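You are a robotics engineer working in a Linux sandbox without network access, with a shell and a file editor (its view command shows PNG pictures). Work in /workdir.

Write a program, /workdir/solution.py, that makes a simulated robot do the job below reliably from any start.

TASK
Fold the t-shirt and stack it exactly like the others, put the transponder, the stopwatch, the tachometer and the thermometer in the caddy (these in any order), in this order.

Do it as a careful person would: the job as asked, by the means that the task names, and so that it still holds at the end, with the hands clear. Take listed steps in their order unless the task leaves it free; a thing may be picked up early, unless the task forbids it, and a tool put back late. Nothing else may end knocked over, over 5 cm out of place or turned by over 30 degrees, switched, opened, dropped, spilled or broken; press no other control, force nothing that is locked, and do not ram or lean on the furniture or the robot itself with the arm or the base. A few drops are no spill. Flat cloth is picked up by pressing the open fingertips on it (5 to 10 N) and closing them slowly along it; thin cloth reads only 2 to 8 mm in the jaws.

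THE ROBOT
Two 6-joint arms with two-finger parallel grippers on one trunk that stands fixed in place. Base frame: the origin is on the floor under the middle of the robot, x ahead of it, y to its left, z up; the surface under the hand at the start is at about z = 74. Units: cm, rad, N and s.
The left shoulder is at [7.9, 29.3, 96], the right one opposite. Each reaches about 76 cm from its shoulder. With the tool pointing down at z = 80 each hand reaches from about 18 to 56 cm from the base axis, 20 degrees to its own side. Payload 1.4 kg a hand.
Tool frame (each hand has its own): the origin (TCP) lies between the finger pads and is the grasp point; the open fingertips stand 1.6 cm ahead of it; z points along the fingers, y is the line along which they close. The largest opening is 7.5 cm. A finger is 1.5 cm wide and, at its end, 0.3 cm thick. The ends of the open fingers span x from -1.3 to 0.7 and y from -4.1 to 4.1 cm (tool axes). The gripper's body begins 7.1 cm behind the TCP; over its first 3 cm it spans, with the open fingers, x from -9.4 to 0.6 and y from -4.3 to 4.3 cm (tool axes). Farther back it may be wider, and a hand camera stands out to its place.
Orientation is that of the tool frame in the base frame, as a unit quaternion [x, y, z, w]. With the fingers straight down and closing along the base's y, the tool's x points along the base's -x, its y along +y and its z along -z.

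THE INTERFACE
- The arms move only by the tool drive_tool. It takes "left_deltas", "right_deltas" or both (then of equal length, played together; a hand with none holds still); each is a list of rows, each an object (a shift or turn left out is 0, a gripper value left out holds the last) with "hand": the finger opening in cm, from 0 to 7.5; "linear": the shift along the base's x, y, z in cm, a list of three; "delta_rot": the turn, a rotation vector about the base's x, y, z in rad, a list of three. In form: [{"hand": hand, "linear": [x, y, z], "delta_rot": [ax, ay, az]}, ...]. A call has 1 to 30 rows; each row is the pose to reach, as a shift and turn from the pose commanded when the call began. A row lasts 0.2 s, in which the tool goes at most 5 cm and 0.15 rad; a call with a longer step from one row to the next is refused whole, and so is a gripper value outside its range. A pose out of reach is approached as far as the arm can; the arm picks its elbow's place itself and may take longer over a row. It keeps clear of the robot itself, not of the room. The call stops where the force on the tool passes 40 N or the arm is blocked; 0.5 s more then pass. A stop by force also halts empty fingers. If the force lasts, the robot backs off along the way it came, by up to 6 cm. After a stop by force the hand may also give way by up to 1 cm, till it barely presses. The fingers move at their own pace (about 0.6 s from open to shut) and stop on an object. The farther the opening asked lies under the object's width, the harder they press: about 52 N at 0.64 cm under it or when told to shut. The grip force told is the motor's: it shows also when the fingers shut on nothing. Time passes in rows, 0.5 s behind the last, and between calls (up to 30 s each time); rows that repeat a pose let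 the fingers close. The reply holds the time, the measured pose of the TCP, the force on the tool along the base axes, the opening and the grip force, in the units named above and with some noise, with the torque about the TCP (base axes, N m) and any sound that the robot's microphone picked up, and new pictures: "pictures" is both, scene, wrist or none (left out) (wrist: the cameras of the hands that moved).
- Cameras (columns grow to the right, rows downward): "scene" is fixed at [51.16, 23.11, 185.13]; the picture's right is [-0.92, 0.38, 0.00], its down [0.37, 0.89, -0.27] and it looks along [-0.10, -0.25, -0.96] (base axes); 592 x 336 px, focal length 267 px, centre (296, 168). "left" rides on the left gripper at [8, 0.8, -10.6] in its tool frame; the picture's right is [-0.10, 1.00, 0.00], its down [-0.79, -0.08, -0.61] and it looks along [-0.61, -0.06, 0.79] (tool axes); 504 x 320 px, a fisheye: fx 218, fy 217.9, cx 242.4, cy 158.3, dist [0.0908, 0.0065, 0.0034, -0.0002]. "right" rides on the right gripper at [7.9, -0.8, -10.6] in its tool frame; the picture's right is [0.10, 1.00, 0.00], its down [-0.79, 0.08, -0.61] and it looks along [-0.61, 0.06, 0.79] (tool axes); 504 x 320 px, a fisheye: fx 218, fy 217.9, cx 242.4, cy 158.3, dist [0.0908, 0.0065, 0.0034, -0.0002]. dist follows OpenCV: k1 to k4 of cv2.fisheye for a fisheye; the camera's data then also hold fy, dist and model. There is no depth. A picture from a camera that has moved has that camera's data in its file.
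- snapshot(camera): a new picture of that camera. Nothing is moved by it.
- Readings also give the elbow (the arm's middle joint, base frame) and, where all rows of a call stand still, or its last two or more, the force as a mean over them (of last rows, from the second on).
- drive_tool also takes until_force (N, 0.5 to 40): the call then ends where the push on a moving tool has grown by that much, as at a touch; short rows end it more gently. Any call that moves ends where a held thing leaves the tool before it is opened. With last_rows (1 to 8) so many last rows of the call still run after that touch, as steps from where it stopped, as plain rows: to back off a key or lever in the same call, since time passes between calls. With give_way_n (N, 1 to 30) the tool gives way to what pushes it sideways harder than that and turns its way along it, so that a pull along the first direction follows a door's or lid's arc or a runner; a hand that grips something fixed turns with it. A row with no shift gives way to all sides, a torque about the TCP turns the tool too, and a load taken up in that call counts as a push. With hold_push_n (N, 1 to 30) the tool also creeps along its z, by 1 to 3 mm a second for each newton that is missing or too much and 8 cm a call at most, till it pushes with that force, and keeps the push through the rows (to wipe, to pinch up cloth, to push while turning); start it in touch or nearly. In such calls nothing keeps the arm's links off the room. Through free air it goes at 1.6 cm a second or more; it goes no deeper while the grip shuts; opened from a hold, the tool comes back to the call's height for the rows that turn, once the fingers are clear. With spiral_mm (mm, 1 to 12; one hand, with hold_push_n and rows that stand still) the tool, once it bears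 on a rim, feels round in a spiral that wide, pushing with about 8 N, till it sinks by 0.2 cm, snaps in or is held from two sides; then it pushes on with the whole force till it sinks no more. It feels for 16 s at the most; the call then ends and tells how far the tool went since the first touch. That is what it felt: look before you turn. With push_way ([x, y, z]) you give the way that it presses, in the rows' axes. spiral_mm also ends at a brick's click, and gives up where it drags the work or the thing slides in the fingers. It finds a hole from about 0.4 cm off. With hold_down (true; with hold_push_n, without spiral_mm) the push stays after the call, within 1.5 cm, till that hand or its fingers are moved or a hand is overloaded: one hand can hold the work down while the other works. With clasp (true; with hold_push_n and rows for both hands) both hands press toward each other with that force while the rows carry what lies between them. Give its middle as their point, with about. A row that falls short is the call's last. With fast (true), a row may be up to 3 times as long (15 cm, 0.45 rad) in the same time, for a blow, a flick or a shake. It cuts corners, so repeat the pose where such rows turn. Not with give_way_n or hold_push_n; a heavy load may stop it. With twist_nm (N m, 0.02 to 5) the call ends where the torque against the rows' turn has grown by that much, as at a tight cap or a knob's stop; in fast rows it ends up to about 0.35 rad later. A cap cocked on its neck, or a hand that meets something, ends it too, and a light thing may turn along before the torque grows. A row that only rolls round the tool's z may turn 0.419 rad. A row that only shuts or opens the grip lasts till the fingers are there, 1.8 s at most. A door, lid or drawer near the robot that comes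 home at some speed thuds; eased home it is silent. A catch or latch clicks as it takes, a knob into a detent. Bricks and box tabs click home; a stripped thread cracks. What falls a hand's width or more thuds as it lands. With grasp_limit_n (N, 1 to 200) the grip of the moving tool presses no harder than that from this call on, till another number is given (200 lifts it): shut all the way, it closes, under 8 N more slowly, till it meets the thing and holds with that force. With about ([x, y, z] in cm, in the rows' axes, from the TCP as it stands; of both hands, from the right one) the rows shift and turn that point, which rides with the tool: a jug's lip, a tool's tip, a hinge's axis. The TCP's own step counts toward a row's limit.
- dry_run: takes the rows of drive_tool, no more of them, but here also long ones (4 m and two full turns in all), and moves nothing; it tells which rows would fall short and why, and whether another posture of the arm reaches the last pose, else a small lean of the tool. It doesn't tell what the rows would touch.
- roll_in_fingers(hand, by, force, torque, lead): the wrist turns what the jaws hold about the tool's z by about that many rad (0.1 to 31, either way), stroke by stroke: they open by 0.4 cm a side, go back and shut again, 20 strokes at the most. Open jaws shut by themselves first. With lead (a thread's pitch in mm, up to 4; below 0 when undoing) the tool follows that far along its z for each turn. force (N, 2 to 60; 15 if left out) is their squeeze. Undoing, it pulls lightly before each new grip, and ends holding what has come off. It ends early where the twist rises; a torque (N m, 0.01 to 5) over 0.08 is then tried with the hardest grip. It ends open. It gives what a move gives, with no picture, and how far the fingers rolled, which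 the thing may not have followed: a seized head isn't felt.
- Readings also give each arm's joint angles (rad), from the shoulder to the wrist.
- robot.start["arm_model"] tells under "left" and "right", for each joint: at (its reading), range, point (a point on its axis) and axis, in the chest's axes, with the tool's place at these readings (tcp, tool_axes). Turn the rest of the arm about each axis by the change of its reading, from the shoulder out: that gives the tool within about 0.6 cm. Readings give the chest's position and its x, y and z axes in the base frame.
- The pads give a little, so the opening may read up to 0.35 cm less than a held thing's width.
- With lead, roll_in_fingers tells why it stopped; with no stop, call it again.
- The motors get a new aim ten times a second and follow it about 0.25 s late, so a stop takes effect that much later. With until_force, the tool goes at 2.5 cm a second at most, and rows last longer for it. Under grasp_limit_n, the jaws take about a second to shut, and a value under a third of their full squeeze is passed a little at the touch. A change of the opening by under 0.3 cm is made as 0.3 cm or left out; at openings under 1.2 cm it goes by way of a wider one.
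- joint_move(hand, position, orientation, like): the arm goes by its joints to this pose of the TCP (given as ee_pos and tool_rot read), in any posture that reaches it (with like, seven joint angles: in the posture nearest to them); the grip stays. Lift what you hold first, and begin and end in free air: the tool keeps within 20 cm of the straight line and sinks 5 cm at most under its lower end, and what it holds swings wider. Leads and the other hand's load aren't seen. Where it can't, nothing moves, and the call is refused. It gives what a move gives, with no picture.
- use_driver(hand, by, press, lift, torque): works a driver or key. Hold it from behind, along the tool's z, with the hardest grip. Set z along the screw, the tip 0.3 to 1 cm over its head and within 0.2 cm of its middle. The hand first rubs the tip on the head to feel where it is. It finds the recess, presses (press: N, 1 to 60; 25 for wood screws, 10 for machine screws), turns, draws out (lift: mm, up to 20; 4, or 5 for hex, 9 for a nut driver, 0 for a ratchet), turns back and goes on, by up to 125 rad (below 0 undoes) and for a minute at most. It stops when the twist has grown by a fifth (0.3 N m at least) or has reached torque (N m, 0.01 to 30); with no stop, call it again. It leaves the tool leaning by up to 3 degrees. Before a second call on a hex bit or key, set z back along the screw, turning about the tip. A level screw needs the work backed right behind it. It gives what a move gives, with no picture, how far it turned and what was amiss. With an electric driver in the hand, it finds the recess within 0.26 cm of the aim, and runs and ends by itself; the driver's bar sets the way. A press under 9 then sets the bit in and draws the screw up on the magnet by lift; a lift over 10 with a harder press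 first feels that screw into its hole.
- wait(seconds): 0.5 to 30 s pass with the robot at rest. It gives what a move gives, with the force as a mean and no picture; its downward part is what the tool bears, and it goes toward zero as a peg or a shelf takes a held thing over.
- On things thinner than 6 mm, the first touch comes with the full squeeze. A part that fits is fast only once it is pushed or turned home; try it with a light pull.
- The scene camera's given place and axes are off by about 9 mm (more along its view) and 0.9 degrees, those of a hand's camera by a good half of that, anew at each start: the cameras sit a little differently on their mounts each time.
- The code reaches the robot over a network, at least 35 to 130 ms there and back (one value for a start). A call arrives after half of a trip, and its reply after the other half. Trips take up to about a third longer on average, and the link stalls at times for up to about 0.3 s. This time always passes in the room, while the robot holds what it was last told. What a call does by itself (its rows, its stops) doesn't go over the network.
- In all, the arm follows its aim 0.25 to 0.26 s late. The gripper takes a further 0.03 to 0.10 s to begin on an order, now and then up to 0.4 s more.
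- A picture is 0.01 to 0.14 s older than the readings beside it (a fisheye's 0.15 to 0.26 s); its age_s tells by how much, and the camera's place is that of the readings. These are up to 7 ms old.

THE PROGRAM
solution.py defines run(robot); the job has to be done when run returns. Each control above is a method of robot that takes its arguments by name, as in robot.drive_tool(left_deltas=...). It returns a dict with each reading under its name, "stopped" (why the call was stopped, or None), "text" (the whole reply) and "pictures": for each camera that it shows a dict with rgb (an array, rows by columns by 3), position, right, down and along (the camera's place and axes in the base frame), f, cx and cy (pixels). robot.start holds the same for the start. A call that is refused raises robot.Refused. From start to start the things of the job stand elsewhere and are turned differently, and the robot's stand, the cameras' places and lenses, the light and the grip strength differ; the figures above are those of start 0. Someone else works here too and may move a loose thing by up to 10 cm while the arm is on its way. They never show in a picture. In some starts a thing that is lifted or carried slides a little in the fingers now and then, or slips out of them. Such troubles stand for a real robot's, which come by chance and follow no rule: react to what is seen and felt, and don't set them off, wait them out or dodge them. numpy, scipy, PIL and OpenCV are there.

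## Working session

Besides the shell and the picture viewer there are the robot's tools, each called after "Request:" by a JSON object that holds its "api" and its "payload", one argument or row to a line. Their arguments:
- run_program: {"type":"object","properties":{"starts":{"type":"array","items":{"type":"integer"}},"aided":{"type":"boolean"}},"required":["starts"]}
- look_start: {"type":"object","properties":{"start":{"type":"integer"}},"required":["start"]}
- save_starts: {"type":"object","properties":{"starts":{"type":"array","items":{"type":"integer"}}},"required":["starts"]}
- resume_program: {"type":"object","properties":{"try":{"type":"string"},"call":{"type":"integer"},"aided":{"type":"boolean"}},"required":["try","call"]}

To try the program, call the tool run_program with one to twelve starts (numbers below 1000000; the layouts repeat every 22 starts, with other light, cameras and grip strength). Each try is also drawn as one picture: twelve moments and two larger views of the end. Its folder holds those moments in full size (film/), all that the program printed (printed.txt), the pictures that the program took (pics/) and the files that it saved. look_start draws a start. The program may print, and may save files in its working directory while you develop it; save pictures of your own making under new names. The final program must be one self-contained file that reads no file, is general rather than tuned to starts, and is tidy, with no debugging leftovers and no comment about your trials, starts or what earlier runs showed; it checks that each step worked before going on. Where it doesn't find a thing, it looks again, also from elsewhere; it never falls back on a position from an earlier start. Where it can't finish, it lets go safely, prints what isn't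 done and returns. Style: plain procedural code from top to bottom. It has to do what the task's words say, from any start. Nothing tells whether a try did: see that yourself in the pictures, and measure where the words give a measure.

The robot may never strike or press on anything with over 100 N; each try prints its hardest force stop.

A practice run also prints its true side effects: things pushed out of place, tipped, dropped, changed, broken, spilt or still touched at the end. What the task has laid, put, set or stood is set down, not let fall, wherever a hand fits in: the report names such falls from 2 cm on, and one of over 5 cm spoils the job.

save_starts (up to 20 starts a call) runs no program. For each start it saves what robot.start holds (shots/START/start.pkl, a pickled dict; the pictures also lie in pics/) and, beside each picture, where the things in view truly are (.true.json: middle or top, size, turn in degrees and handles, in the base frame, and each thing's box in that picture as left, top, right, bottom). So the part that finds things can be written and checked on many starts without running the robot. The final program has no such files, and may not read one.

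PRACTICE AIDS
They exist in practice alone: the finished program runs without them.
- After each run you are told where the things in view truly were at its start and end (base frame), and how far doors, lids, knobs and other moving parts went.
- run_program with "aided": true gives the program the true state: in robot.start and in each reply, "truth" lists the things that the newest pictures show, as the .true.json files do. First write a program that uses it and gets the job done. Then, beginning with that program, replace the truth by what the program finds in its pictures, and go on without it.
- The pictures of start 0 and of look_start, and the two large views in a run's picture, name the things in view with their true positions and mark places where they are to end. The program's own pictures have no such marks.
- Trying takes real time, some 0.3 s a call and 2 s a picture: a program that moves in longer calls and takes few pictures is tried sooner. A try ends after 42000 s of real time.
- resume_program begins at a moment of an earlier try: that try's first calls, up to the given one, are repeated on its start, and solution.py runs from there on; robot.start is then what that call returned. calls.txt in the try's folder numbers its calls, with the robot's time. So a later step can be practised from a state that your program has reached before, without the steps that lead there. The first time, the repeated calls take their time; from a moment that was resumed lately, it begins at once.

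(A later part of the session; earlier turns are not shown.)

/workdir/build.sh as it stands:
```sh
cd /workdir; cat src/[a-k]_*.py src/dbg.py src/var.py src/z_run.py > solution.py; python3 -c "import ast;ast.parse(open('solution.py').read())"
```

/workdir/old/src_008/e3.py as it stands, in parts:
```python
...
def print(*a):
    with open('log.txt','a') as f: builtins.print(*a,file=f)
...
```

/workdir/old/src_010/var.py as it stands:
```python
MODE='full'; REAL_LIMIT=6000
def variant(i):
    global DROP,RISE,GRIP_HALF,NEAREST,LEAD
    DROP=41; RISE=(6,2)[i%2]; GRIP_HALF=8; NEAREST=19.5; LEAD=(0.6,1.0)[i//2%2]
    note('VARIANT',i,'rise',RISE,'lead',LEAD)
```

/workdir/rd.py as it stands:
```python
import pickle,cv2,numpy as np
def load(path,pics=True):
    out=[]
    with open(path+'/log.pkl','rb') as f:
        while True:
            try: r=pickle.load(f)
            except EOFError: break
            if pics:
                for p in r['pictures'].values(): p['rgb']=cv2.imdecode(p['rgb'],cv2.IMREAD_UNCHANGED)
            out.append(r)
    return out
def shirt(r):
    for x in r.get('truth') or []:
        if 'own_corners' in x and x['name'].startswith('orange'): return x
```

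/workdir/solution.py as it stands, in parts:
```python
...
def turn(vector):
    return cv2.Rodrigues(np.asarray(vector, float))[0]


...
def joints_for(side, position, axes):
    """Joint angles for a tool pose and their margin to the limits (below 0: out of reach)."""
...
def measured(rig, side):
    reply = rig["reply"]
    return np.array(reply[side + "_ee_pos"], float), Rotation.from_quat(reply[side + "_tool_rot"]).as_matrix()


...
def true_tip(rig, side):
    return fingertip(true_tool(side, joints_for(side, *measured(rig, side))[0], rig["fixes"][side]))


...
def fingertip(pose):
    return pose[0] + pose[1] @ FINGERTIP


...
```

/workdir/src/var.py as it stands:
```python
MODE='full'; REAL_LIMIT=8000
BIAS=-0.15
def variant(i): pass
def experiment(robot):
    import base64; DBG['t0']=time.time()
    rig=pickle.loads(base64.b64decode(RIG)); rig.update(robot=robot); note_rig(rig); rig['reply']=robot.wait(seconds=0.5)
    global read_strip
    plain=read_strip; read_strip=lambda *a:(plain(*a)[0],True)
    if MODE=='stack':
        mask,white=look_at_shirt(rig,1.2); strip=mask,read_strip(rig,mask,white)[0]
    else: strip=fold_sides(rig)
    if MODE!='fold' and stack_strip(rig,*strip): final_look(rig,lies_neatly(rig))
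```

```bash
cd /workdir; export OMP_NUM_THREADS=1; sh build.sh; cat q6.py; cat > q7.py <<'E'
import sys
from rd import *
exec(open('solution.py').read())
np.set_printoptions(precision=2)
run,s=sys.argv[1:3]; log=load(f'runs/{run}_start{s}',False)
rig=[r['rig'] for r in log if 'rig' in r][0]
print({k:v.round(3).tolist() for k,v in rig['fixes'].items()})
aim=None
for r in log:
    if 'rig' in r: aim=dict(r['rig']['aim'])
    if aim and 'left_deltas' in r['args']:
        d=r['args']['left_deltas'][-1]; aim['left']=(aim['left'][0]+d['linear'],turn(d['delta_rot'])@aim['left'][1])
        if 'touch_down' in r['who'] or r['who'].endswith('take_instrument'):
            rig['reply']=r; m=measured(rig,'left'); qa=joints_for('left',*aim['left'])[0]; qm=joints_for('left',*m)[0]
            print(r['n'],r['who'][-12:],'aimtip',fingertip(aim['left']),'read',fingertip(m),'true',true_tip(rig,'left'),'q',qa,'dq',qm-qa,r['left_ft_force'])
E
python q7.py 019 21 | head -30;  python q7.py 019 30 | head -20
```

```text
from view6 import *
np.set_printoptions(precision=2)
for a in sys.argv[2:]:
    st,*b=a.split(':'); L=load(f'runs/{sys.argv[1]}_start{st}',False); rig=[r for r in L if 'rig' in r][0]['rig']; aim={s:measured(dict(reply=L[0]),s) for s in SIDES}; E={s:[] for s in SIDES}
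    lo,hi=map(int,b[0].split('-')) if b else (0,0)
    for r in L[1:]:
        if 'rig' in r: aim=dict(r['rig']['aim'])
        if 'left_ee_pos' not in r: continue
        for s in SIDES:
            m=measured(dict(reply=r),s); d=r['args'].get(s+'_deltas')
            if d:
                k=int(re.search(r'row (\d+)',r['text'])[1])-1 if r['stopped'] else -1
                aim[s]=(aim[s][0]+d[k]['linear'],turn(d[k]['delta_rot'])@aim[s][1])
            e=joints_for(s,*m)[0]-joints_for(s,*aim[s])[0]
            if lo<=r['n']<=hi: print(r['n'],r['t'],r['who'][-22:],s[0],len(d or []),joints_for(s,*aim[s])[0],e,m[0]-aim[s][0],r['stopped'] and 'STOP')
            if d and r['stopped']: aim[s]=m
            elif m[0][2]>90: E[s].append(e)
    print(st,'fix',rig['fixes']['left'][:6],rig['fixes']['right'][:6],'err sd',np.std(E['left'],0)*100,np.std(E['right'],0)*100)
{'scene': [0.434, 0.356, -0.691, 0.022, -0.014, -0.011], 'left': [0.004, 0.024, -0.061, -0.094, 0.028, -0.02, 0.158, 0.241, -0.011, 0.001, -0.004, -0.0, -3.674, -0.106, -0.158], 'right': [-0.01, -0.03, 0.01, -0.058, -0.02, 0.057, 0.162, -0.241, 0.19, 0.003, -0.001, 0.002, -0.814, 0.538, -0.357]}
30 e_instrument aimtip [64.07 22.33 79.39] read [63.57 21.94 79.9 ] true [63.52 21.82 81.55] q [-0.19  1.03  1.02  0.55  0.26 -0.32] dq [-0.01 -0.02  0.01  0.02 -0.   -0.  ] [-8.1, 2.6, -0.2]
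34 e_instrument aimtip [70.31 23.92 78.3 ] read [70.24 23.51 78.82] true [69.69 23.63 80.82] q [-0.15  1.26  0.68  0.53  0.29 -0.34] dq [-0.01  0.01 -0.04  0.04 -0.   -0.  ] [4.8, -0.8, -0.5]
35 t/touch_down aimtip [70.69 24.09 74.3 ] read [70.65 23.79 74.86] true [70.13 23.93 76.89] q [-0.15  1.35  0.66  0.46  0.28 -0.34] dq [-0.   -0.03  0.04 -0.02  0.   -0.  ] [0.4, -0.2, 0.4]
42 e_instrument aimtip [65.91 23.9  79.49] read [65.36 24.3  79.73] true [65.29 24.69 81.41] q [-0.06  1.06  0.98  0.5  -0.13 -0.06] dq [ 0.01 -0.02  0.02  0.01  0.    0.  ] [-8.2, 1.2, 0.8]
46 e_instrument aimtip [69.99 23.46 78.3 ] read [69.88 23.69 78.59] true [69.49 24.   80.66] q [-0.1   1.17  0.87  0.38 -0.02  0.03] dq [ 0.01 -0.01 -0.    0.01 -0.01 -0.  ] [-2.8, 1.0, -0.4]
47 t/touch_down aimtip [70.29 23.13 74.3 ] read [70.24 23.22 74.6 ] true [69.86 23.5  76.65] q [-0.1   1.26  0.85  0.31 -0.02  0.02] dq [ 0.   -0.01  0.01 -0.   -0.01  0.  ] [-1.7, -0.5, 1.1]
51 e_instrument aimtip [64.02 22.24 79.39] read [63.42 22.08 79.32] true [63.39 21.95 80.96] q [-0.19  1.03  1.02  0.55  0.26 -0.33] dq [-0.   -0.01  0.02  0.    0.    0.  ] [-7.2, 1.7, 0.1]
55 e_instrument aimtip [70.4  23.89 78.3 ] read [70.42 23.53 78.61] true [69.88 23.67 80.64] q [-0.15  1.25  0.7   0.51  0.26 -0.3 ] dq [-0.01  0.01 -0.04  0.03  0.   -0.01] [5.4, -0.7, 0.1]
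56 t/touch_down aimtip [70.71 24.02 74.3 ] read [70.75 23.85 74.85] true [70.24 24.   76.89] q [-0.14  1.33  0.69  0.43  0.25 -0.3 ] dq [-0.   -0.02  0.02 -0.01  0.   -0.  ] [-0.1, -0.2, 0.4]
63 e_instrument aimtip [66.16 23.99 79.49] read [65.88 24.24 79.94] true [65.77 24.64 81.61] q [-0.06  1.07  0.96  0.51 -0.13 -0.06] dq [ 0.   -0.   -0.02  0.04  0.01  0.  ] [-8.6, 0.9, 0.2]
67 e_instrument aimtip [69.87 23.44 78.3 ] read [69.74 23.64 78.59] true [69.37 23.93 80.65] q [-0.1   1.16  0.89  0.37 -0.02  0.02] dq [ 0.   -0.   -0.01  0.03 -0.   -0.  ] [-2.8, 0.5, 0.7]
68 t/touch_down aimtip [70.17 23.15 74.3 ] read [70.17 23.22 74.45] true [69.8  23.49 76.49] q [-0.1   1.25  0.87  0.3  -0.01  0.01] dq [ 0.    0.   -0.01  0.02 -0.   -0.  ] [-2.7, 0.1, -0.1]
72 e_instrument aimtip [64.39 24.28 80.35] read [63.85 24.06 81.05] true [63.82 24.49 82.49] q [-0.03  1.06  0.93  0.63 -0.16 -0.22] dq [-0.   -0.02  0.01  0.02 -0.    0.01] [-9.3, 0.2, -0.3]
76 e_instrument aimtip [69.96 23.45 78.72] read [69.53 23.66 77.94] true [69.12 24.12 79.69] q [-0.05  1.28  0.62  0.6  -0.13 -0.23] dq [ 0.    0.02 -0.03  0.03 -0.    0.  ] [8.4, 0.3, -1.5]
77 t/touch_down aimtip [70.47 23.05 74.72] read [70.49 23.2  74.95] true [70.03 23.64 76.76] q [-0.05  1.38  0.56  0.54 -0.13 -0.24] dq [ 0. -0. -0.  0. -0.  0.] [-0.1, 0.2, 0.9]
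185 e_instrument aimtip [48.72 26.56 83.41] read [48.92 26.6  84.74] true [49.04 26.58 84.71] q [-0.17  0.91  1.04  1.32 -0.03  1.16] dq [ 0.01 -0.02 -0.01  0.02 -0.02  0.01] [-6.3, 0.9, -0.9]
189 e_instrument aimtip [48.14 26.55 78.38] read [48.64 26.62 79.62] true [48.94 26.56 79.64] q [-0.17  0.92  1.23  1.13 -0.03  1.28] dq [ 0.01 -0.03 -0.01  0.01 -0.02  0.01] [-4.8, 0.6, 0.1]
190 t/touch_down aimtip [47.38 26.4  73.87] read [47.87 26.55 75.22] true [48.25 26.47 75.12] q [-0.18  0.98  1.3   1.   -0.04  1.28] dq [ 0.01 -0.03 -0.    0.01 -0.02  0.02] [-0.1, 0.7, 0.4]
191 e_instrument aimtip [47.38 26.4  73.87] read [47.74 26.49 74.97] true [48.13 26.41 74.85] q [-0.18  0.98  1.3   1.   -0.04  1.28] dq [ 0.01 -0.03  0.    0.01 -0.02  0.01] [-0.3, 1.0, 1.4]
192 e_instrument aimtip [48.15 26.55 78.97] read [48.18 26.59 79.25] true [48.47 26.53 79.18] q [-0.17  0.91  1.22  1.14 -0.03  1.28] dq [ 0.01 -0.01 -0.01  0.01 -0.02  0.01] [-0.6, -0.1, -1.1]
194 n/touch_down aimtip [31.04 27.93 74.74] read [31.31 28.16 75.8 ] true [32.26 29.17 75.54] q [ 0.11  0.45  2.27  0.56 -0.02 -1.42] dq [-0.01 -0.03 -0.02  0.05  0.02 -0.  ] [-0.6, -0.4, 0.0]
198 e_instrument aimtip [64.36 22.53 80.17] read [64.24 22.66 81.72] true [64.23 22.81 83.4 ] q [-0.12  1.03  0.98  0.61  0.12 -0.58] dq [-0.   -0.03 -0.    0.03  0.01  0.01] [-7.3, 0.7, 0.3]
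202 e_instrument aimtip [70.18 23.63 78.72] read [70.77 23.44 80.53] true [70.29 23.72 82.64] q [-0.1   1.23  0.71  0.55  0.15 -0.6 ] dq [-0.01 -0.02 -0.02  0.01  0.02  0.01] [9.7, -0.8, -0.5]
203 t/touch_down aimtip [70.12 23.57 74.72] read [70.51 23.63 76.1 ] true [70.13 23.92 78.16] q [-0.1   1.28  0.76  0.45  0.15 -0.6 ] dq [-0.   -0.02  0.    0.    0.02  0.  ] [-0.9, 0.8, 1.1]
207 e_instrument aimtip [56.4  38.43 81.89] read [56.37 38.43 82.46] true [56.08 39.32 82.79] q [ 0.09  1.19  0.55  1.36  0.42 -1.17] dq [-0.01  0.05 -0.12  0.08  0.03  0.01] [-4.8, -0.4, -0.1]
213 e_instrument aimtip [50.97 36.25 84.92] read [51.61 36.61 86.48] true [51.88 37.46 87.62] q [ 0.08  0.68  1.37  0.88  0.31 -0.71] dq [-0.   -0.04  0.02 -0.03  0.03 -0.  ] [-5.5, 0.7, -0.5]
214 e_instrument aimtip [50.33 35.89 83.36] read [51.   36.34 84.52] true [51.33 37.21 85.43] q [ 0.08  0.73  1.34  0.91  0.28 -0.71] dq [-0.   -0.04  0.03 -0.04  0.03 -0.  ] [-5.3, -0.8, -0.6]
215 e_instrument aimtip [50.3  35.8  83.76] read [49.75 36.16 84.02] true [50.12 37.03 84.77] q [ 0.08  0.72  1.34  0.92  0.27 -0.71] dq [-0.01 -0.03  0.05 -0.03  0.04 -0.01] [-5.0, -1.1, -2.1]
216 e_instrument aimtip [51.51 35.88 84.65] read [51.33 36.25 85.04] true [51.64 37.12 85.99] q [ 0.09  0.71  1.32  0.9   0.27 -0.71] dq [-0.01 -0.03  0.04 -0.03  0.04 -0.01] [-4.8, -0.8, -0.9]
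{'scene': [0.407, 0.56, 0.33, 0.014, -0.009, -0.002], 'left': [-0.007, 0.012, -0.014, -0.082, 0.006, 0.032, 0.17, -0.544, 0.119, 0.003, -0.003, 0.002, -2.223, 0.35, 0.38], 'right': [-0.001, 0.019, -0.01, 0.026, 0.006, 0.007, 0.398, 0.124, 0.286, -0.002, 0.003, -0.0, 0.314, -0.206, 0.156]}
27 e_instrument aimtip [61.34 23.77 83.41] read [60.74 24.12 83.6 ] true [60.85 23.73 84.29] q [-0.18  1.06  0.76  1.16 -0.04  1.8 ] dq [ 0.   -0.01  0.01  0.02  0.    0.  ] [-6.4, 0.3, -0.8]
31 e_instrument aimtip [63.24 22.85 78.54] read [63.51 22.94 78.73] true [63.54 22.52 79.49] q [-0.18  1.21  0.67  1.11 -0.06  1.96] dq [ 0.    0.01 -0.02  0.01  0.   -0.01] [5.9, -1.8, -0.6]
32 t/touch_down aimtip [63.07 23.04 74.54] read [63.28 22.95 75.03] true [63.31 22.53 75.79] q [-0.17  1.23  0.78  0.98 -0.07  1.96] dq [-0.   -0.01 -0.    0.    0.   -0.01] [-0.4, 0.3, 0.6]
36 e_instrument aimtip [60.23 21.16 82.36] read [59.48 21.11 81.97] true [59.34 20.83 82.42] q [-0.18  1.19  0.52  1.26  0.3  -1.31] dq [-0.   -0.03  0.08 -0.03 -0.01  0.01] [-5.7, 1.1, -0.6]
41 e_instrument aimtip [63.73 22.83 78.54] read [63.4  22.84 78.42] true [63.18 22.56 79.13] q [-0.18  1.22  0.66  0.97  0.42 -1.24] dq [ 0.   -0.02  0.04 -0.02 -0.01 -0.  ] [-4.6, 0.5, 0.5]
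42 t/touch_down aimtip [64.05 23.   74.54] read [64.1  22.71 75.1 ] true [63.85 22.43 75.81] q [-0.18  1.28  0.69  0.88  0.42 -1.23] dq [-0.   -0.01  0.    0.01 -0.   -0.01] [-1.9, -1.1, 1.5]
46 e_instrument aimtip [61.25 23.51 83.41] read [60.95 23.62 83.26] true [61.03 23.22 83.87] q [-0.2   1.12  0.64  1.21 -0.01  1.6 ] dq [ 0.    0.02 -0.03  0.03 -0.   -0.01] [-8.1, 1.0, 0.2]
51 e_instrument aimtip [63.24 22.99 78.3 ] read [63.69 22.69 78.95] true [63.42 22.36 79.71] q [-0.22  1.2   0.71  0.9   0.51 -0.96] dq [-0.   -0.02  0.03 -0.03 -0.    0.  ] [-0.5, 0.8, -0.5]
52 t/touch_down aimtip [63.13 23.37 74.3 ] read [63.52 23.08 75.09] true [63.24 22.77 75.84] q [-0.21  1.24  0.8   0.77  0.51 -0.95] dq [-0.   -0.02  0.02 -0.02  0.   -0.  ] [-4.9, 1.4, 0.4]
56 e_instrument aimtip [61.81 18.95 80.43] read [61.85 18.8  81.14] true [61.48 18.27 81.93] q [-0.32  1.07  0.91  0.82  0.62 -1.14] dq [-0.   -0.01 -0.01  0.01 -0.    0.  ] [-2.4, 0.6, 0.9]
60 e_instrument aimtip [66.17 21.87 78.54] read [65.59 22.1  77.96] true [65.27 21.77 78.77] q [-0.21  1.27  0.58  0.88  0.48 -1.06] dq [-0.    0.01 -0.    0.02  0.01 -0.01] [8.8, -2.0, -0.1]
61 t/touch_down aimtip [66.71 21.93 74.54] read [66.72 21.94 74.74] true [66.36 21.62 75.6 ] q [-0.21  1.37  0.55  0.82  0.48 -1.05] dq [-0. -0. -0.  0.  0. -0.] [1.0, 0.7, -0.5]
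66 e_instrument aimtip [63.74 23.78 82.52] read [63.4  23.87 82.96] true [64.03 23.42 84.76] q [-0.16  1.2   0.53  1.21 -0.08  1.77] dq [ 0.01  0.06 -0.18  0.11 -0.01  0.  ] [-2.9, 0.6, -0.2]
71 e_instrument aimtip [66.86 21.93 78.72] read [67.61 21.63 80.57] true [67.47 21.16 81.71] q [-0.2   1.19  0.75  0.88  0.01  1.94] dq [ 0.    0.01 -0.08  0.05 -0.02 -0.01] [-9.6, 2.6, 0.8]
72 t/touch_down aimtip [64.71 22.92 71.51] read [63.67 22.82 70.63] true [64.24 22.26 72.06] q [-0.19  1.45  0.46  1.07 -0.02  1.91] dq [-0.    0.05 -0.1   0.08 -0.01  0.  ] [4.5, -1.4, -1.8]
73 e_instrument aimtip [64.71 22.92 71.51] read [65.76 22.53 74.17] true [67.14 21.79 77.38] q [-0.19  1.45  0.46  1.07 -0.02  1.91] dq [-0.   -0.01 -0.15  0.05 -0.    0.  ] [0.0, -0.6, 3.9]
173 e_instrument aimtip [46.46 21.78 83.3 ] read [46.43 22.28 83.49] true [46.61 21.75 83.5 ] q [-0.3   0.77  1.3   1.16 -0.01  1.23] dq [ 0.01 -0.01  0.01 -0.   -0.    0.  ] [-7.5, 2.6, -0.7]
177 e_instrument aimtip [46.64 21.93 78.3 ] read [46.95 22.05 78.98] true [47.12 21.51 79.01] q [-0.3   0.83  1.39  1.01 -0.01  1.27] dq [ 0.01 -0.01 -0.01  0.01 -0.   -0.  ] [1.0, -0.9, 1.0]
178 t/touch_down aimtip [46.07 21.81 73.77] read [46.29 21.84 74.45] true [46.44 21.29 74.42] q [-0.3   0.91  1.44  0.89 -0.01  1.27] dq [ 0.   -0.02 -0.    0.01 -0.    0.  ] [1.0, -0.5, 0.6]Exception ignored on flushing sys.stdout:
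BrokenPipeError: [Errno 32] Broken pipe
```

```bash
cd /workdir; export OMP_NUM_THREADS=1; cat view9.py; grep -v "^#" runs/022_start31/log.txt | cut -c1-420; python view9.py 022:31; python - <<'E'
from rd import *
L=load('runs/022_start31',False)
for r in L[::-1]:
    if r.get('truth'):
        for x in r['truth']:
            if 'shirt' in x['name']: print(x)
        break
E
```

```text
# view9.py run start: strip, hanging, landed and final views
from view6 import *
ims=[]
for a in sys.argv[1:]:
  run,st=a.split(':'); rig,S=states(run,int(st)); L=load(f'runs/{run}_start{st}'); P=np.array(rig['boxes']['pile'])
  for i,r in enumerate(L):
    if not r['pictures']: continue
    c,p=list(r['pictures'].items())[0]; w=r['who']
    if c=='scene' and (i+1<len(L) and 'stack_strip/pinch' in L[i+1]['who'] or 'neatly' in w):
        if 'neatly' in w:
            im,to=canvas(rig,S[r['n']]['pic'],8,80.5,P[1],P[0]-18.75,P[0]+18.75,29.5); cv2.polylines(im,[np.array([to(q) for q in placed(P,CORNERS*[12.2,10.75])])],True,(0,255,0))
        else: im,to=canvas(rig,S[r['n']]['pic'],8,75,None,25,62.5,29.5)
        t=S[r['n']]['truth']
        if t:
            for k,q in zip('ABCDN',t['own_corners']+[t['neck']]): cv2.putText(im,k,to(q),0,0.45,(255,255,0))
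    elif c!='scene' and ('strip/peek' in w or 'neatly' in w): im=p['rgb'][:,:,::-1]
    else: continue
    im=cv2.resize(im,(472,300)); cv2.putText(im,f"{run}:{st}#{r['n']}{c[0]}",(3,15),0,0.5,(0,255,255)); ims.append(im)
sheet(ims,4)
LOOK A[ 31.2 -14.5  74.4] B[ 59.9 -11.8  74.2] C[66.7 22.1 74.9] D[29.5 23.5 75.1] N[40.4 31.5 74.2] top 77.7 open 0.87
MATCH [45.44, -14.27, 0.1] agree 0.94 area 1590.375 white 40.9375 True
CLEAN {'hem corner': [0.0, 0.0], 'hem fold': [0.0, 0.0], 'sleeve': [0.0, 4], 'shoulder': [0.0, 0.0], 'shoulder fold': [0.0, 0.0]}
OPTION fold False 0.45 twist -0.12 travel 0.0 plan 0.01
RELAY fold {'left': array([50.5, 29.5]), 'right': array([ 50.3, -14.5])} 0.0 False
PINCH {'left': (array([49.3, 29.3]), -2.04, [-0.03, -0.05, -1.0], -0.47), 'right': (array([53.7, -9.9]), 1.78, [0.1, 0.08, -0.99], 0.21)}
PEEK A[ 39.3 -15.5  74.2] B[ 51.4 -14.2  76. ] C[39.5 22.4 74.9] D[49.1 18.2 74.1] N[41.9 31.2 74.5] top 78.0 open 0.5
LANDED {'left': array([-0. , -0. ,  0.1]), 'right': array([-0.2,  0.3,  0.3])} True
LOOK A[ 39.3 -15.4  74.2] B[ 51.7 -14.2  74.8] C[39.4 22.3 74.8] D[49.2 18.2 74.1] N[41.7 31.1 74.2] top 77.1 open 0.51
STRIP [ 9.4 10.  10.2 10.   9.8  9.2  8.6] [10.9  9.8  8.8  9.   9.2  9.2 10.3] neck 0.25 [0.6 0.6] v [-1.1 -0.7 47.4] umax 10.9 white 58.0625 axis -0.4 0.007
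PINCH {'right': (array([49.1,  8.2]), 1.56, [0.4, 0.01, -0.92], 0.01)}
PEEK A[ 39.8 -15.1  74.2] B[ 52.5 -12.2  74.9] C[39.7 22.2 75. ] D[49.4 17.8 74.1] N[43.4 30.  74.2] top 76.9 open 0.5
PINCH {'left': (array([35.3,  8.3]), 1.56, [0.43, -0.0, -0.9], -0.01)}
PEEK A[ 41.8 -29.9  82.5] B[ 40.2 -39.9  84.8] C[ 42.3 -30.5  90.8] D[ 41.6 -33.4  89.5] N[ 44.5 -30.6  85.2] top 108.4 open 0.1
PEEK A[ 40.1 -27.3  80.4] B[ 37.8 -40.6  78.8] C[ 35.3 -29.5  79.6] D[ 36.  -31.5  79.1] N[ 42.2 -29.5  79. ] top 83.5 open 0.27
LANDED {'left': array([ 0.3, -0.3,  0.2]), 'right': array([0.2, 0.2, 0.1])} {'left': -7.405908345786344, 'right': 6.717953443589592} True
JUTS [ 2.6  0.3 -0.1]
END False A[ 40.3 -27.3  80.2] B[ 37.8 -40.6  78.8] C[ 35.5 -29.5  79.6] D[ 36.  -31.5  79. ] N[ 42.4 -29.5  78.8] top 82.8 open 0.28 [[41.8, -21.2, 79.3], [20.5, -21.7, 80.6], [20.9, -41.3, 81.5], [39.1, -41.8, 79.4]] [([31.1, -33.0, 77.1], -91.0), ([30.8, -33.9, 75.0], -93.0)]
{'name': 'orange club t-shirt', 'centre': [30.2, -31.4, 79.8], 'corners': [[41.8, -21.2, 79.3], [20.5, -21.7, 80.6], [20.9, -41.3, 81.5], [39.1, -41.8, 79.4]], 'top_z': 82.8, 'own_corners': [[40.3, -27.3, 80.2], [37.8, -40.6, 78.8], [35.5, -29.5, 79.6], [36.0, -31.5, 79.0]], 'lies_open': 0.28, 'neck': [42.4, -29.5, 78.8]}
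{'name': 'folded club t-shirt', 'centre': [31.1, -33.0, 77.1], 'size': [21.5, 24.4, 2.1], 'yaw': -91.0, 'tilt': 0, 'foot_top_z': [76.1, 78.1]}
{'name': 'folded club t-shirt', 'centre': [30.8, -33.9, 75.0], 'size': [21.5, 24.4, 2.1], 'yaw': -93.0, 'tilt': 0, 'foot_top_z': [73.8, 76.2]}
```

View /workdir/runs/022_start31/film.png

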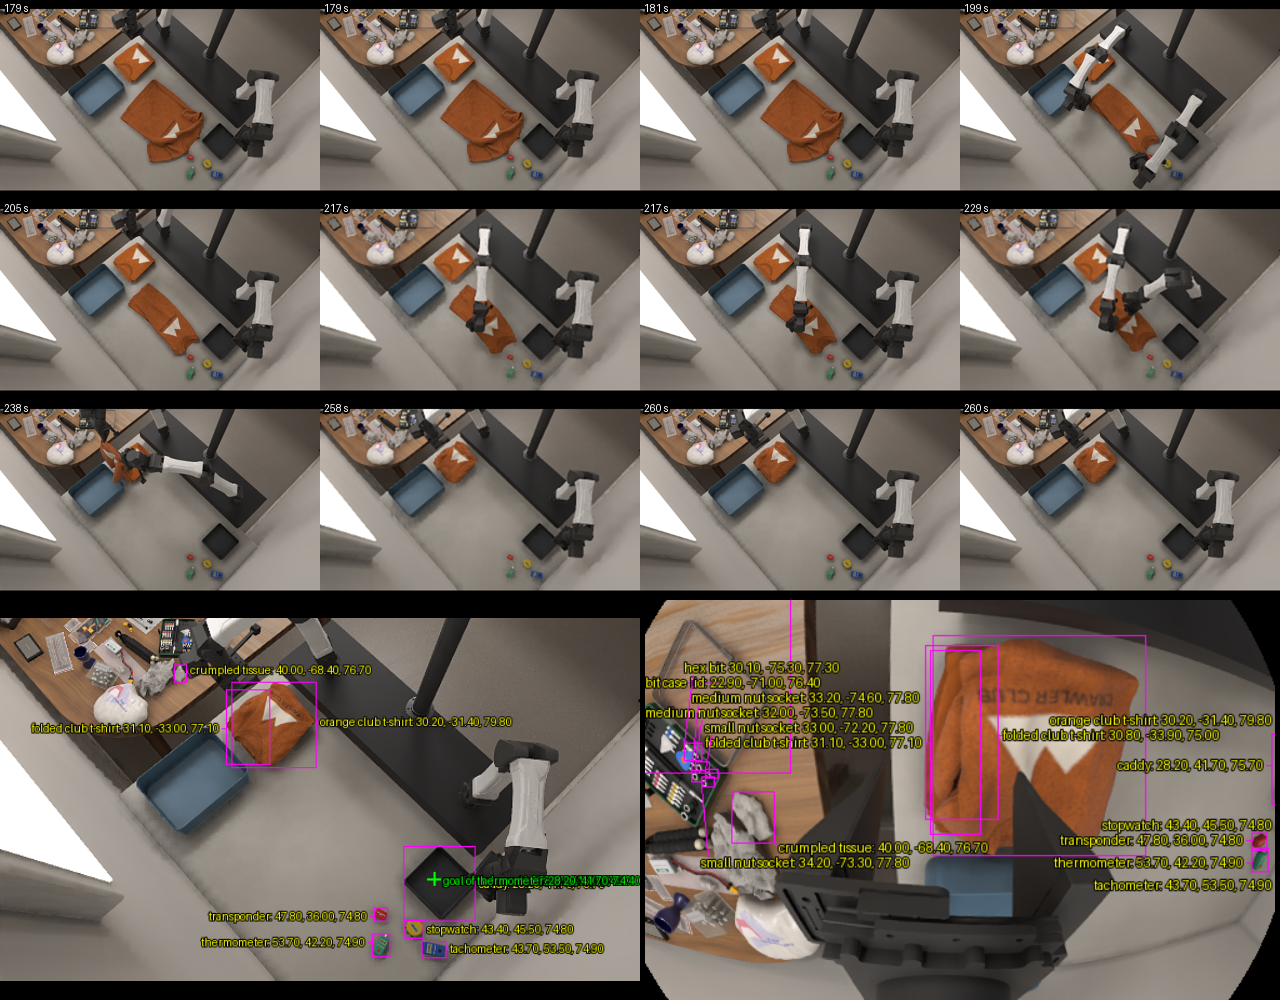

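```bash
cd /workdir; export OMP_NUM_THREADS=1; grep -h "BOX pile" runs/019_*/log.txt runs/018_*/log.txt runs/017_*/log.txt | sed 's/.*err., array//' | tr '\n' ' '; echo; cat view6.py ds2.py n5.py; cat fake.py t8.py t6.py
```

```text
([-0.1,  0.5]), -5.0) ([-0.5, -0. ]), -3.0) ([-0.1, -0.4]), -2.7) ([-0.4,  0. ]), -2.0) ([-0.1,  0.4]), -1.7) ([-0.2, -0.2]), -2.4) ([-0.6, -0.2]), -2.4) ([-0.5, -0.2]), -2.2) ([-0.1, -0.1]), -2.9) ([-0.3, -0.6]), -2.3) ([-0.1,  0.1]), -2.4) ([-0.7,  0.2]), -3.1) ([-0.7,  0.1]), -1.6) ([-0.3, -0.4]), -2.9) ([-0.5,  0.4]), -2.7) ([-0.1, -0.5]), -0.2) ([-0.7,  1.3]), -3.3) ([-0.7, -0.4]), -1.5) ([-0.4, -0.3]), -0.9) ([-0.4, -0.4]), -2.3) ([-0.7, -0.1]), 0.5) ([-0.7, -0.3]), 2.0) ([-0.2,  0.2]), -1.7) ([-0.6,  0.9]), -2.2) ([-1.2,  0.4]), -2.4) ([-0.2, -0.2]), -1.6) ([-0.7,  0.2]), -1.6) ([-0.3, -0.4]), -2.8) ([0.1, 0.2]), -2.0) ([-0.2, -0. ]), -2.2) ([-0.4, -0.3]), -2.6) ([-0.7,  0.2]), -2.6) ([-0.3,  0.1]), -1.7) ([-0.4, -0.2]), -1.8) ([-0.1, -0.2]), -3.0) ([-0.7, -0.3]), -1.6) 
# view6.py run cols scale start:n,n ... calibrated plan views with the pinches that followed
from replay import *
import re,os
ns=program(); globals().update({k:v for k,v in ns.items() if not k.startswith('__')})
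def states(run,st):
    f=f'v/st_{run}_{st}.pkl'
    if not os.path.exists(f):
        L=load(f'runs/{run}_start{st}'); last=[r for r in L if 'rig' in r]
        rig=dict(last[-1]['rig']) if last else surveyed(ns,L)[0]; rig.pop('robot',0); rig.pop('reply',0)
        pickle.dump((rig,{r['n']:dict(pic=corrected(r['pictures']['scene'],rig['fixes']['scene']),truth=shirt(r),who=r['who']) for r in L if 'scene' in r['pictures']}),open(f,'wb'))
    return pickle.load(open(f,'rb'))
def canvas(rig,pic,k,z=74.5,mid=None,x0=14,x1=76,w=31):
    mid=rig['middle'] if mid is None else mid
    X,Y=np.meshgrid(np.arange(x1,x0,-1/k),mid+np.arange(w,-w,-1/k),indexing='ij')
    im=np.clip(sample(balanced(pic),project(pic,np.dstack([X,Y,X*0+z])))[...,::-1]*1.3,0,255).astype(np.uint8).copy()
    return im,lambda p:(int((mid+w-p[1])*k),int((x1-p[0])*k))
def sheet(ims,c):
    ims=ims+[0*ims[0]]*(-len(ims)%c); cv2.imwrite('v/s.png',np.vstack([np.hstack(ims[i:i+c]) for i in range(0,len(ims),c)]))
if __name__=='__main__':
  run=sys.argv[1]; ims=[]
  for a in sys.argv[4:]:
    st,b=a.split(':'); rig,S=states(run,int(st)); txt=open(f'runs/{run}_start{st}/log.txt').read()
    for n in (map(int,b.split(',')) if b else [n for n in S if 'look_at_shirt' in S[n]['who']][1:]):
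        im,to=canvas(rig,S[n]['pic'],float(sys.argv[3])); t=S[n]['truth']
        if t:
            for c,p in zip('ABCDN',t['own_corners']+[t['neck']]): cv2.circle(im,to(p),2,(255,255,0),-1); cv2.putText(im,c,to(p),0,0.45,(255,255,0))
        m=re.search(r'^PINCH.*',txt[txt.index(f'#{n} '):],re.M)
        for p in re.findall(r'array\(\[ *([-\d.]+) *, *([-\d.]+) *\]\), ([-\d.]+)',m.group(0)) if m else []:
            p=np.array(p,float); cv2.circle(im,to(p),3,(0,255,0),-1); cv2.line(im,to(p),to(p-4.8*level(p[2])),(0,255,0))
        cv2.putText(im,f"{st}#{n}",(3,15),0,0.5,(0,0,0)); ims.append(im)
  sheet(ims,int(sys.argv[2]))
# dataset of looks (masks + truth) from runs
from view6 import *
import glob
out=pickle.load(open('v/ds2.pkl','rb')) if os.path.exists('v/ds2.pkl') else []
for run in sys.argv[1:]:
  if run=='old':
    for o in pickle.load(open('v/ds.pkl','rb')):
        T={x['name']:x for x in o['all'][::-1]}; p=o['pile']; c=T['caddy']['centre'] if 'caddy' in T else [28,p['centre'][1]+72]
        rig=dict(boxes=dict(pile=(*p['centre'][:2],np.radians(p['yaw']+90),*PILE_HALF,PILE_TOP)),middle=(p['centre'][1]+c[1]+2.3)/2)
        m,w=shirt_mask(rig,o['pic'])
        if m is not None and area_of(m)>500: out.append(dict(tag=o['tag'],rig=rig,pic=o['pic'],truth=o['truth'],mask=m,white=w,who='old'))
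    continue
  for d in sorted(glob.glob(f'runs/{run}_start*'),key=lambda d:int(d.split('start')[1])):
    st=int(d.split('start')[1])
    try: rig,S=states(run,st)
    except Exception as e: print(d,repr(e)); continue
    if 'middle' not in rig: print(d,'no middle'); continue
    for n,s in S.items():
        if 'look_at_shirt' in s['who'] and s['truth']:
            m,w=shirt_mask(rig,s['pic'])
            if m is not None and area_of(m)>500: out.append(dict(tag=f'{run[1:]}.{st}#{n}',rig=rig,mask=m,white=w,**s))
pickle.dump(out,open('v/ds2.pkl','wb')); import collections; print(collections.Counter((o['tag'][:2],o['who']) for o in out))
# decisions of the policy on logged looks
from view6 import *
D=[o for o in pickle.load(open('v/ds2.pkl','rb')) if 'fold_packet' not in o['who'] and re.match(sys.argv[1],o['tag'])]
ims=[]; places={}; import time; T=[]
for o in D:
    rig=dict(o['rig']); rig['failed grips']=[]; rig['boxes']={k:v for k,v in rig['boxes'].items() if k not in SLOTS}; rig['aim']={s:parked(rig,s) for s in SIDES}
    key=o['tag'].split('#')[0]; rig['place']=places[key]=places[key] if key in places else best_place(rig); t0=time.time()
    mask,white=o['mask'],o['white']; frame,score=match_shirt(mask); area=area_of(mask); up=area_of(white&(np.linalg.norm(PLAN-placed(frame,PRINT_MIDDLE),axis=2)<9))>8; lay=None
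    if area>1280 or area>1080 and score>.5 or area>650 and fit_stretch(mask,NECK,12)[1]<NECK_SEEN: lay=choose_lay(rig,lays_by_shape(rig,mask,frame,up,[]))
    if not lay and area>650: lay=choose_lay(rig,lays_by_corners(rig,mask))
    im,to=canvas(rig,o['pic'],2.3); T.append(time.time()-t0)
    for s,(p,a) in lay['spots'].items() if lay else []:
        c=(0,255,0) if s=='left' else (255,0,0); cv2.circle(im,to(p),3,c,-1); cv2.line(im,to(p),to(p-4.8*level(a)),c)
    cv2.putText(im,o['tag'],(3,10),0,0.35,(0,0,0)); cv2.putText(im,f"{lay['name']}{'*'*int(lay['over'])} {lay['cost']:.1f}" if lay else 'open',(30,139),0,0.42,(0,0,200)); ims.append(im)
sheet(ims,12); print(np.mean(T),max(T))
# kinematic stand-in for the robot: checks step limits, reach and clearances of a program's rows
import pickle,json,numpy as np,traceback
from scipy.spatial.transform import Rotation
class Refused(Exception): pass
class Fake:
    Refused=Refused
    def __init__(s,ns,start=0):
        s.ns=ns; s.start=pickle.load(open(f'/workdir/shots/{start}/start.pkl','rb'))
        s.start['truth']=json.load(open(f'/workdir/shots/{start}/pics/000_scene.true.json'))['things']; s.r=dict(s.start); s.rig=None; s.rows=[]
    def drive_tool(s,**k):
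        ns=s.ns; r=dict(s.r,text='',pictures={},stopped=None); tr={}
        who='/'.join(f.name for f in traceback.extract_stack()[:-1] if f.filename=='sol' and f.name not in('drive','fold_shirt','spread_shirt'))
        worst=(0,)
        for side in ('left','right'):
            p=np.array(r[side+'_ee_pos']); R=Rotation.from_quat(r[side+'_tool_rot']); a=(p,R); tr[side]=[(p,R.as_matrix())]
            for row in k.get(side+'_deltas',[]):
                b=(p+row['linear'],Rotation.from_rotvec(row['delta_rot'])*R); f=3 if k.get('fast') else 1
                assert np.linalg.norm(b[0]-a[0])<=5*f and (b[1]*a[1].inv()).magnitude()<=.15*f,'step '+who
                m=ns['joints_for'](side,b[0],b[1].as_matrix())
                if m[1]<worst[0]: worst=(round(m[1],2),side,b[0],m[0].round(2).tolist())
                a=b; tr[side].append((b[0],b[1].as_matrix()))
                if 'hand' in row: r[side+'_finger_gap']=max(row['hand'],0.3)
            r[side+'_ee_pos']=a[0].tolist(); r[side+'_tool_rot']=a[1].as_quat().tolist()
        if worst[0]<0: print('   REACH',*worst,who)
        n=max(len(v) for v in tr.values()); r['t']=round(r['t']+0.2*n+0.4,1)
        B=[{x:ns['arm_balls'](x,v[min(i,len(v)-1)]) for x,v in tr.items()} for i in range(n)]
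        g=min(ns['arm_gaps'](b).min() for b in B)
        if g<2.3: print('   GAP',round(g,1),who,[round(ns['arm_gaps'](b).min()) for b in B])
        if s.rig:
            g=min((ns['room_gaps']([bx],b[x]).min(),nm,x) for b in B for x in b if x+'_deltas' in k for nm,bx in s.rig['boxes'].items())
            if g[0]<-1: print('   ROOM',round(g[0],1),*g[1:],who)
        s.rows.append((who,tr)); s.r=r; return r
    def snapshot(s,camera): return dict(s.r,pictures={camera:s.start['pictures'][camera]})
    def dry_run(s,**k): return dict(text='every row is in reach')
    def wait(s,seconds): return s.r
def true_rig(ns,st):
    from replay import new_rig
    f=Fake(ns,st); rig=new_rig(ns,f); f.rig=rig; T={}
    for k in (st,st+22,st-22):
        try:
            for c in ('scene','left','right'):
                for x in json.load(open(f'/workdir/shots/{k}/pics/000_{c}.true.json'))['things']: T.setdefault(x['name'],x)
        except FileNotFoundError: pass
    for n,x in T.items():
        if 'foot_top_z' in x:
            n={'folded club t-shirt':'pile'}.get(n,'basket' if 'basket' in n else n)
            rig['boxes'][n]=(*x['centre'][:2],np.radians(x['yaw']+90),x['size'][1]/2,x['size'][0]/2,x['foot_top_z'][1])
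    B=rig['boxes']; outermost=max(ns['placed'](np.array(b),ns['CORNERS']*b[3:5])[:,1].max() for n,b in B.items() if n not in('plate','bound'))
    B['bound']=(50,max(outermost,B['caddy'][1]+17)+20,0,60,20,200)
    rig['middle']=(B['pile'][1]+10.3+B['caddy'][1]-8)/2
    return f,rig
import sys,time; sys.path.insert(0,'/workdir')
from fake import *
from replay import program
ns=program(); globals().update({k:v for k,v in ns.items() if not k.startswith('__')})
ns['take_picture']=lambda r,c:None; ns['find_caddy']=lambda p:None; ns['locate_instruments']=lambda r,p:set(SLOTS)
def ni(rig,n,*a):
    if a: S['n']=n[0]; print(' ',n[0][:3],f"l{np.degrees(np.arccos(-a[2][2])):.0f}s{(np.degrees(a[3])+90)%180-90:.0f}t{a[4]}",end='')
ns['note_items']=ni; ns['opening']=lambda r,s:2.7; S={}
def sd(rig,ax,p,yaw):
    set_down(rig,ax,p,yaw); rig['boxes'][S['n']]=(*p[:2],yaw,*rig['boxes'][S['n']][3:])
    if p[2]<74.5: print('->',p[:2].round(),end='')
    return True
ns['set_down']=sd
for st in range(22):
    f,rig=true_rig(ns,st); f.rig=dict(boxes={k:rig['boxes'][k] for k in('plate','bound')})
    for n in SLOTS: b=rig['boxes'][n]; rig['boxes'][n]=(*b[:2],b[2]+np.pi/2*(n=='transponder'),*HALF_SIZE[n],76)
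    print(st,end=''); t=time.time(); make_room(rig); print(' |',end=''); fill_caddy(rig); print(' sim',f.r['t'],round(time.time()-t))
import sys,time,os; sys.path.insert(0,'/workdir')
import numpy as np,pickle
from fake import *
from replay import program
ns=program(); globals().update({k:v for k,v in ns.items() if not k.startswith('__')})
ns['JOINT_STIFFNESS']*=1e3
V='-v' in sys.argv
if V: ns['note']=print
ns['peek']=ns['final_look']=lambda *r:True
ns['hanging_length']=lambda p,t:48; ns['find_pile']=lambda *a:None
ns['take_picture']=lambda r,c:r['robot'].start['pictures']['scene']
def poly(fr,P): return covered(placed(fr,np.array(P,float)))
for st in map(int,[a for a in sys.argv[1:] if a!='-v']):
    f,rig=true_rig(ns,st); rng=np.random.default_rng(st+int(os.environ.get('SEED',0))); y=rig['middle']; [rig['boxes'].pop(n) for n in SLOTS if rig['boxes'][n][1]<y+30]; ns['variant'](st)
    P=rig['boxes']['pile']; rig['boxes']['basket']=(P[0]+31.5,P[1]+1,0,15.5,12,84.5)
    S=dict(mask=np.linalg.norm(PLAN-[44,y],axis=2)<11,white=np.zeros(PLAN.shape[:2],bool),k=0,seq=[])
    print('--',st,'middle',round(y,1),'pile',np.array(P[:3]))
    def sm(rig,p,h=0):
        if rig['shut on cloth']:
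            h=list(rig['shut on cloth'])[0]; return poly(np.array([47,y,0]),[[-6,-14*SIGN[h]],[6,-14*SIGN[h]],[6,20*SIGN[h]],[-6,20*SIGN[h]]]),None
        return S['mask'],S['white']
    def put(fr,up,shape=SHIRT): S.update(fr=fr,up=up,mask=poly(fr,shape),white=poly(fr,CORNERS*4+[0,29])&bool(up))
    def ou(rig,h):
        if os.environ.get('OPEN'): open_up(rig,h)
        else: let_go(rig,{h:0})
        a=rng.uniform(-2.6,-.5); put(np.r_[[44,y]-placed([0,0,a],[0,33]),a],rng.integers(2)); S['seq'].append(f"{a:.1f}")
    def la(rig,lay):
        t=f.r['t']; ok=lay_anew(rig,lay); S['seq'].append(f"{lay['name']}{'*'*int(lay['over'])}({f.r['t']-t:.0f})")
        if not ok: print('   NO LAY',S['fr']); return False
        put(np.array([66,y+2,np.pi/2]) if lay['name']=='top' else rig['place'],bool(S['up'])!=lay['over'],np.clip(SHIRT,[-9.8,0],[9.8,99]) if lay['name']=='fold' else SHIRT); return True
    def ln(rig):
        lies_neatly(rig); S['k']+=1; return S['k']>1-st%2 or not os.environ.get('OPEN')
    ns.update(shirt_mask=sm,open_up=ou,lay_anew=la,lies_neatly=ln)
    t=time.time()
    try: ns['fold_shirt'](rig)
    except GivenUp as e: print('   GIVEN UP',e)
    print('   sim',f.r['t'],'cpu',round(time.time()-t,1),*S['seq'])
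```

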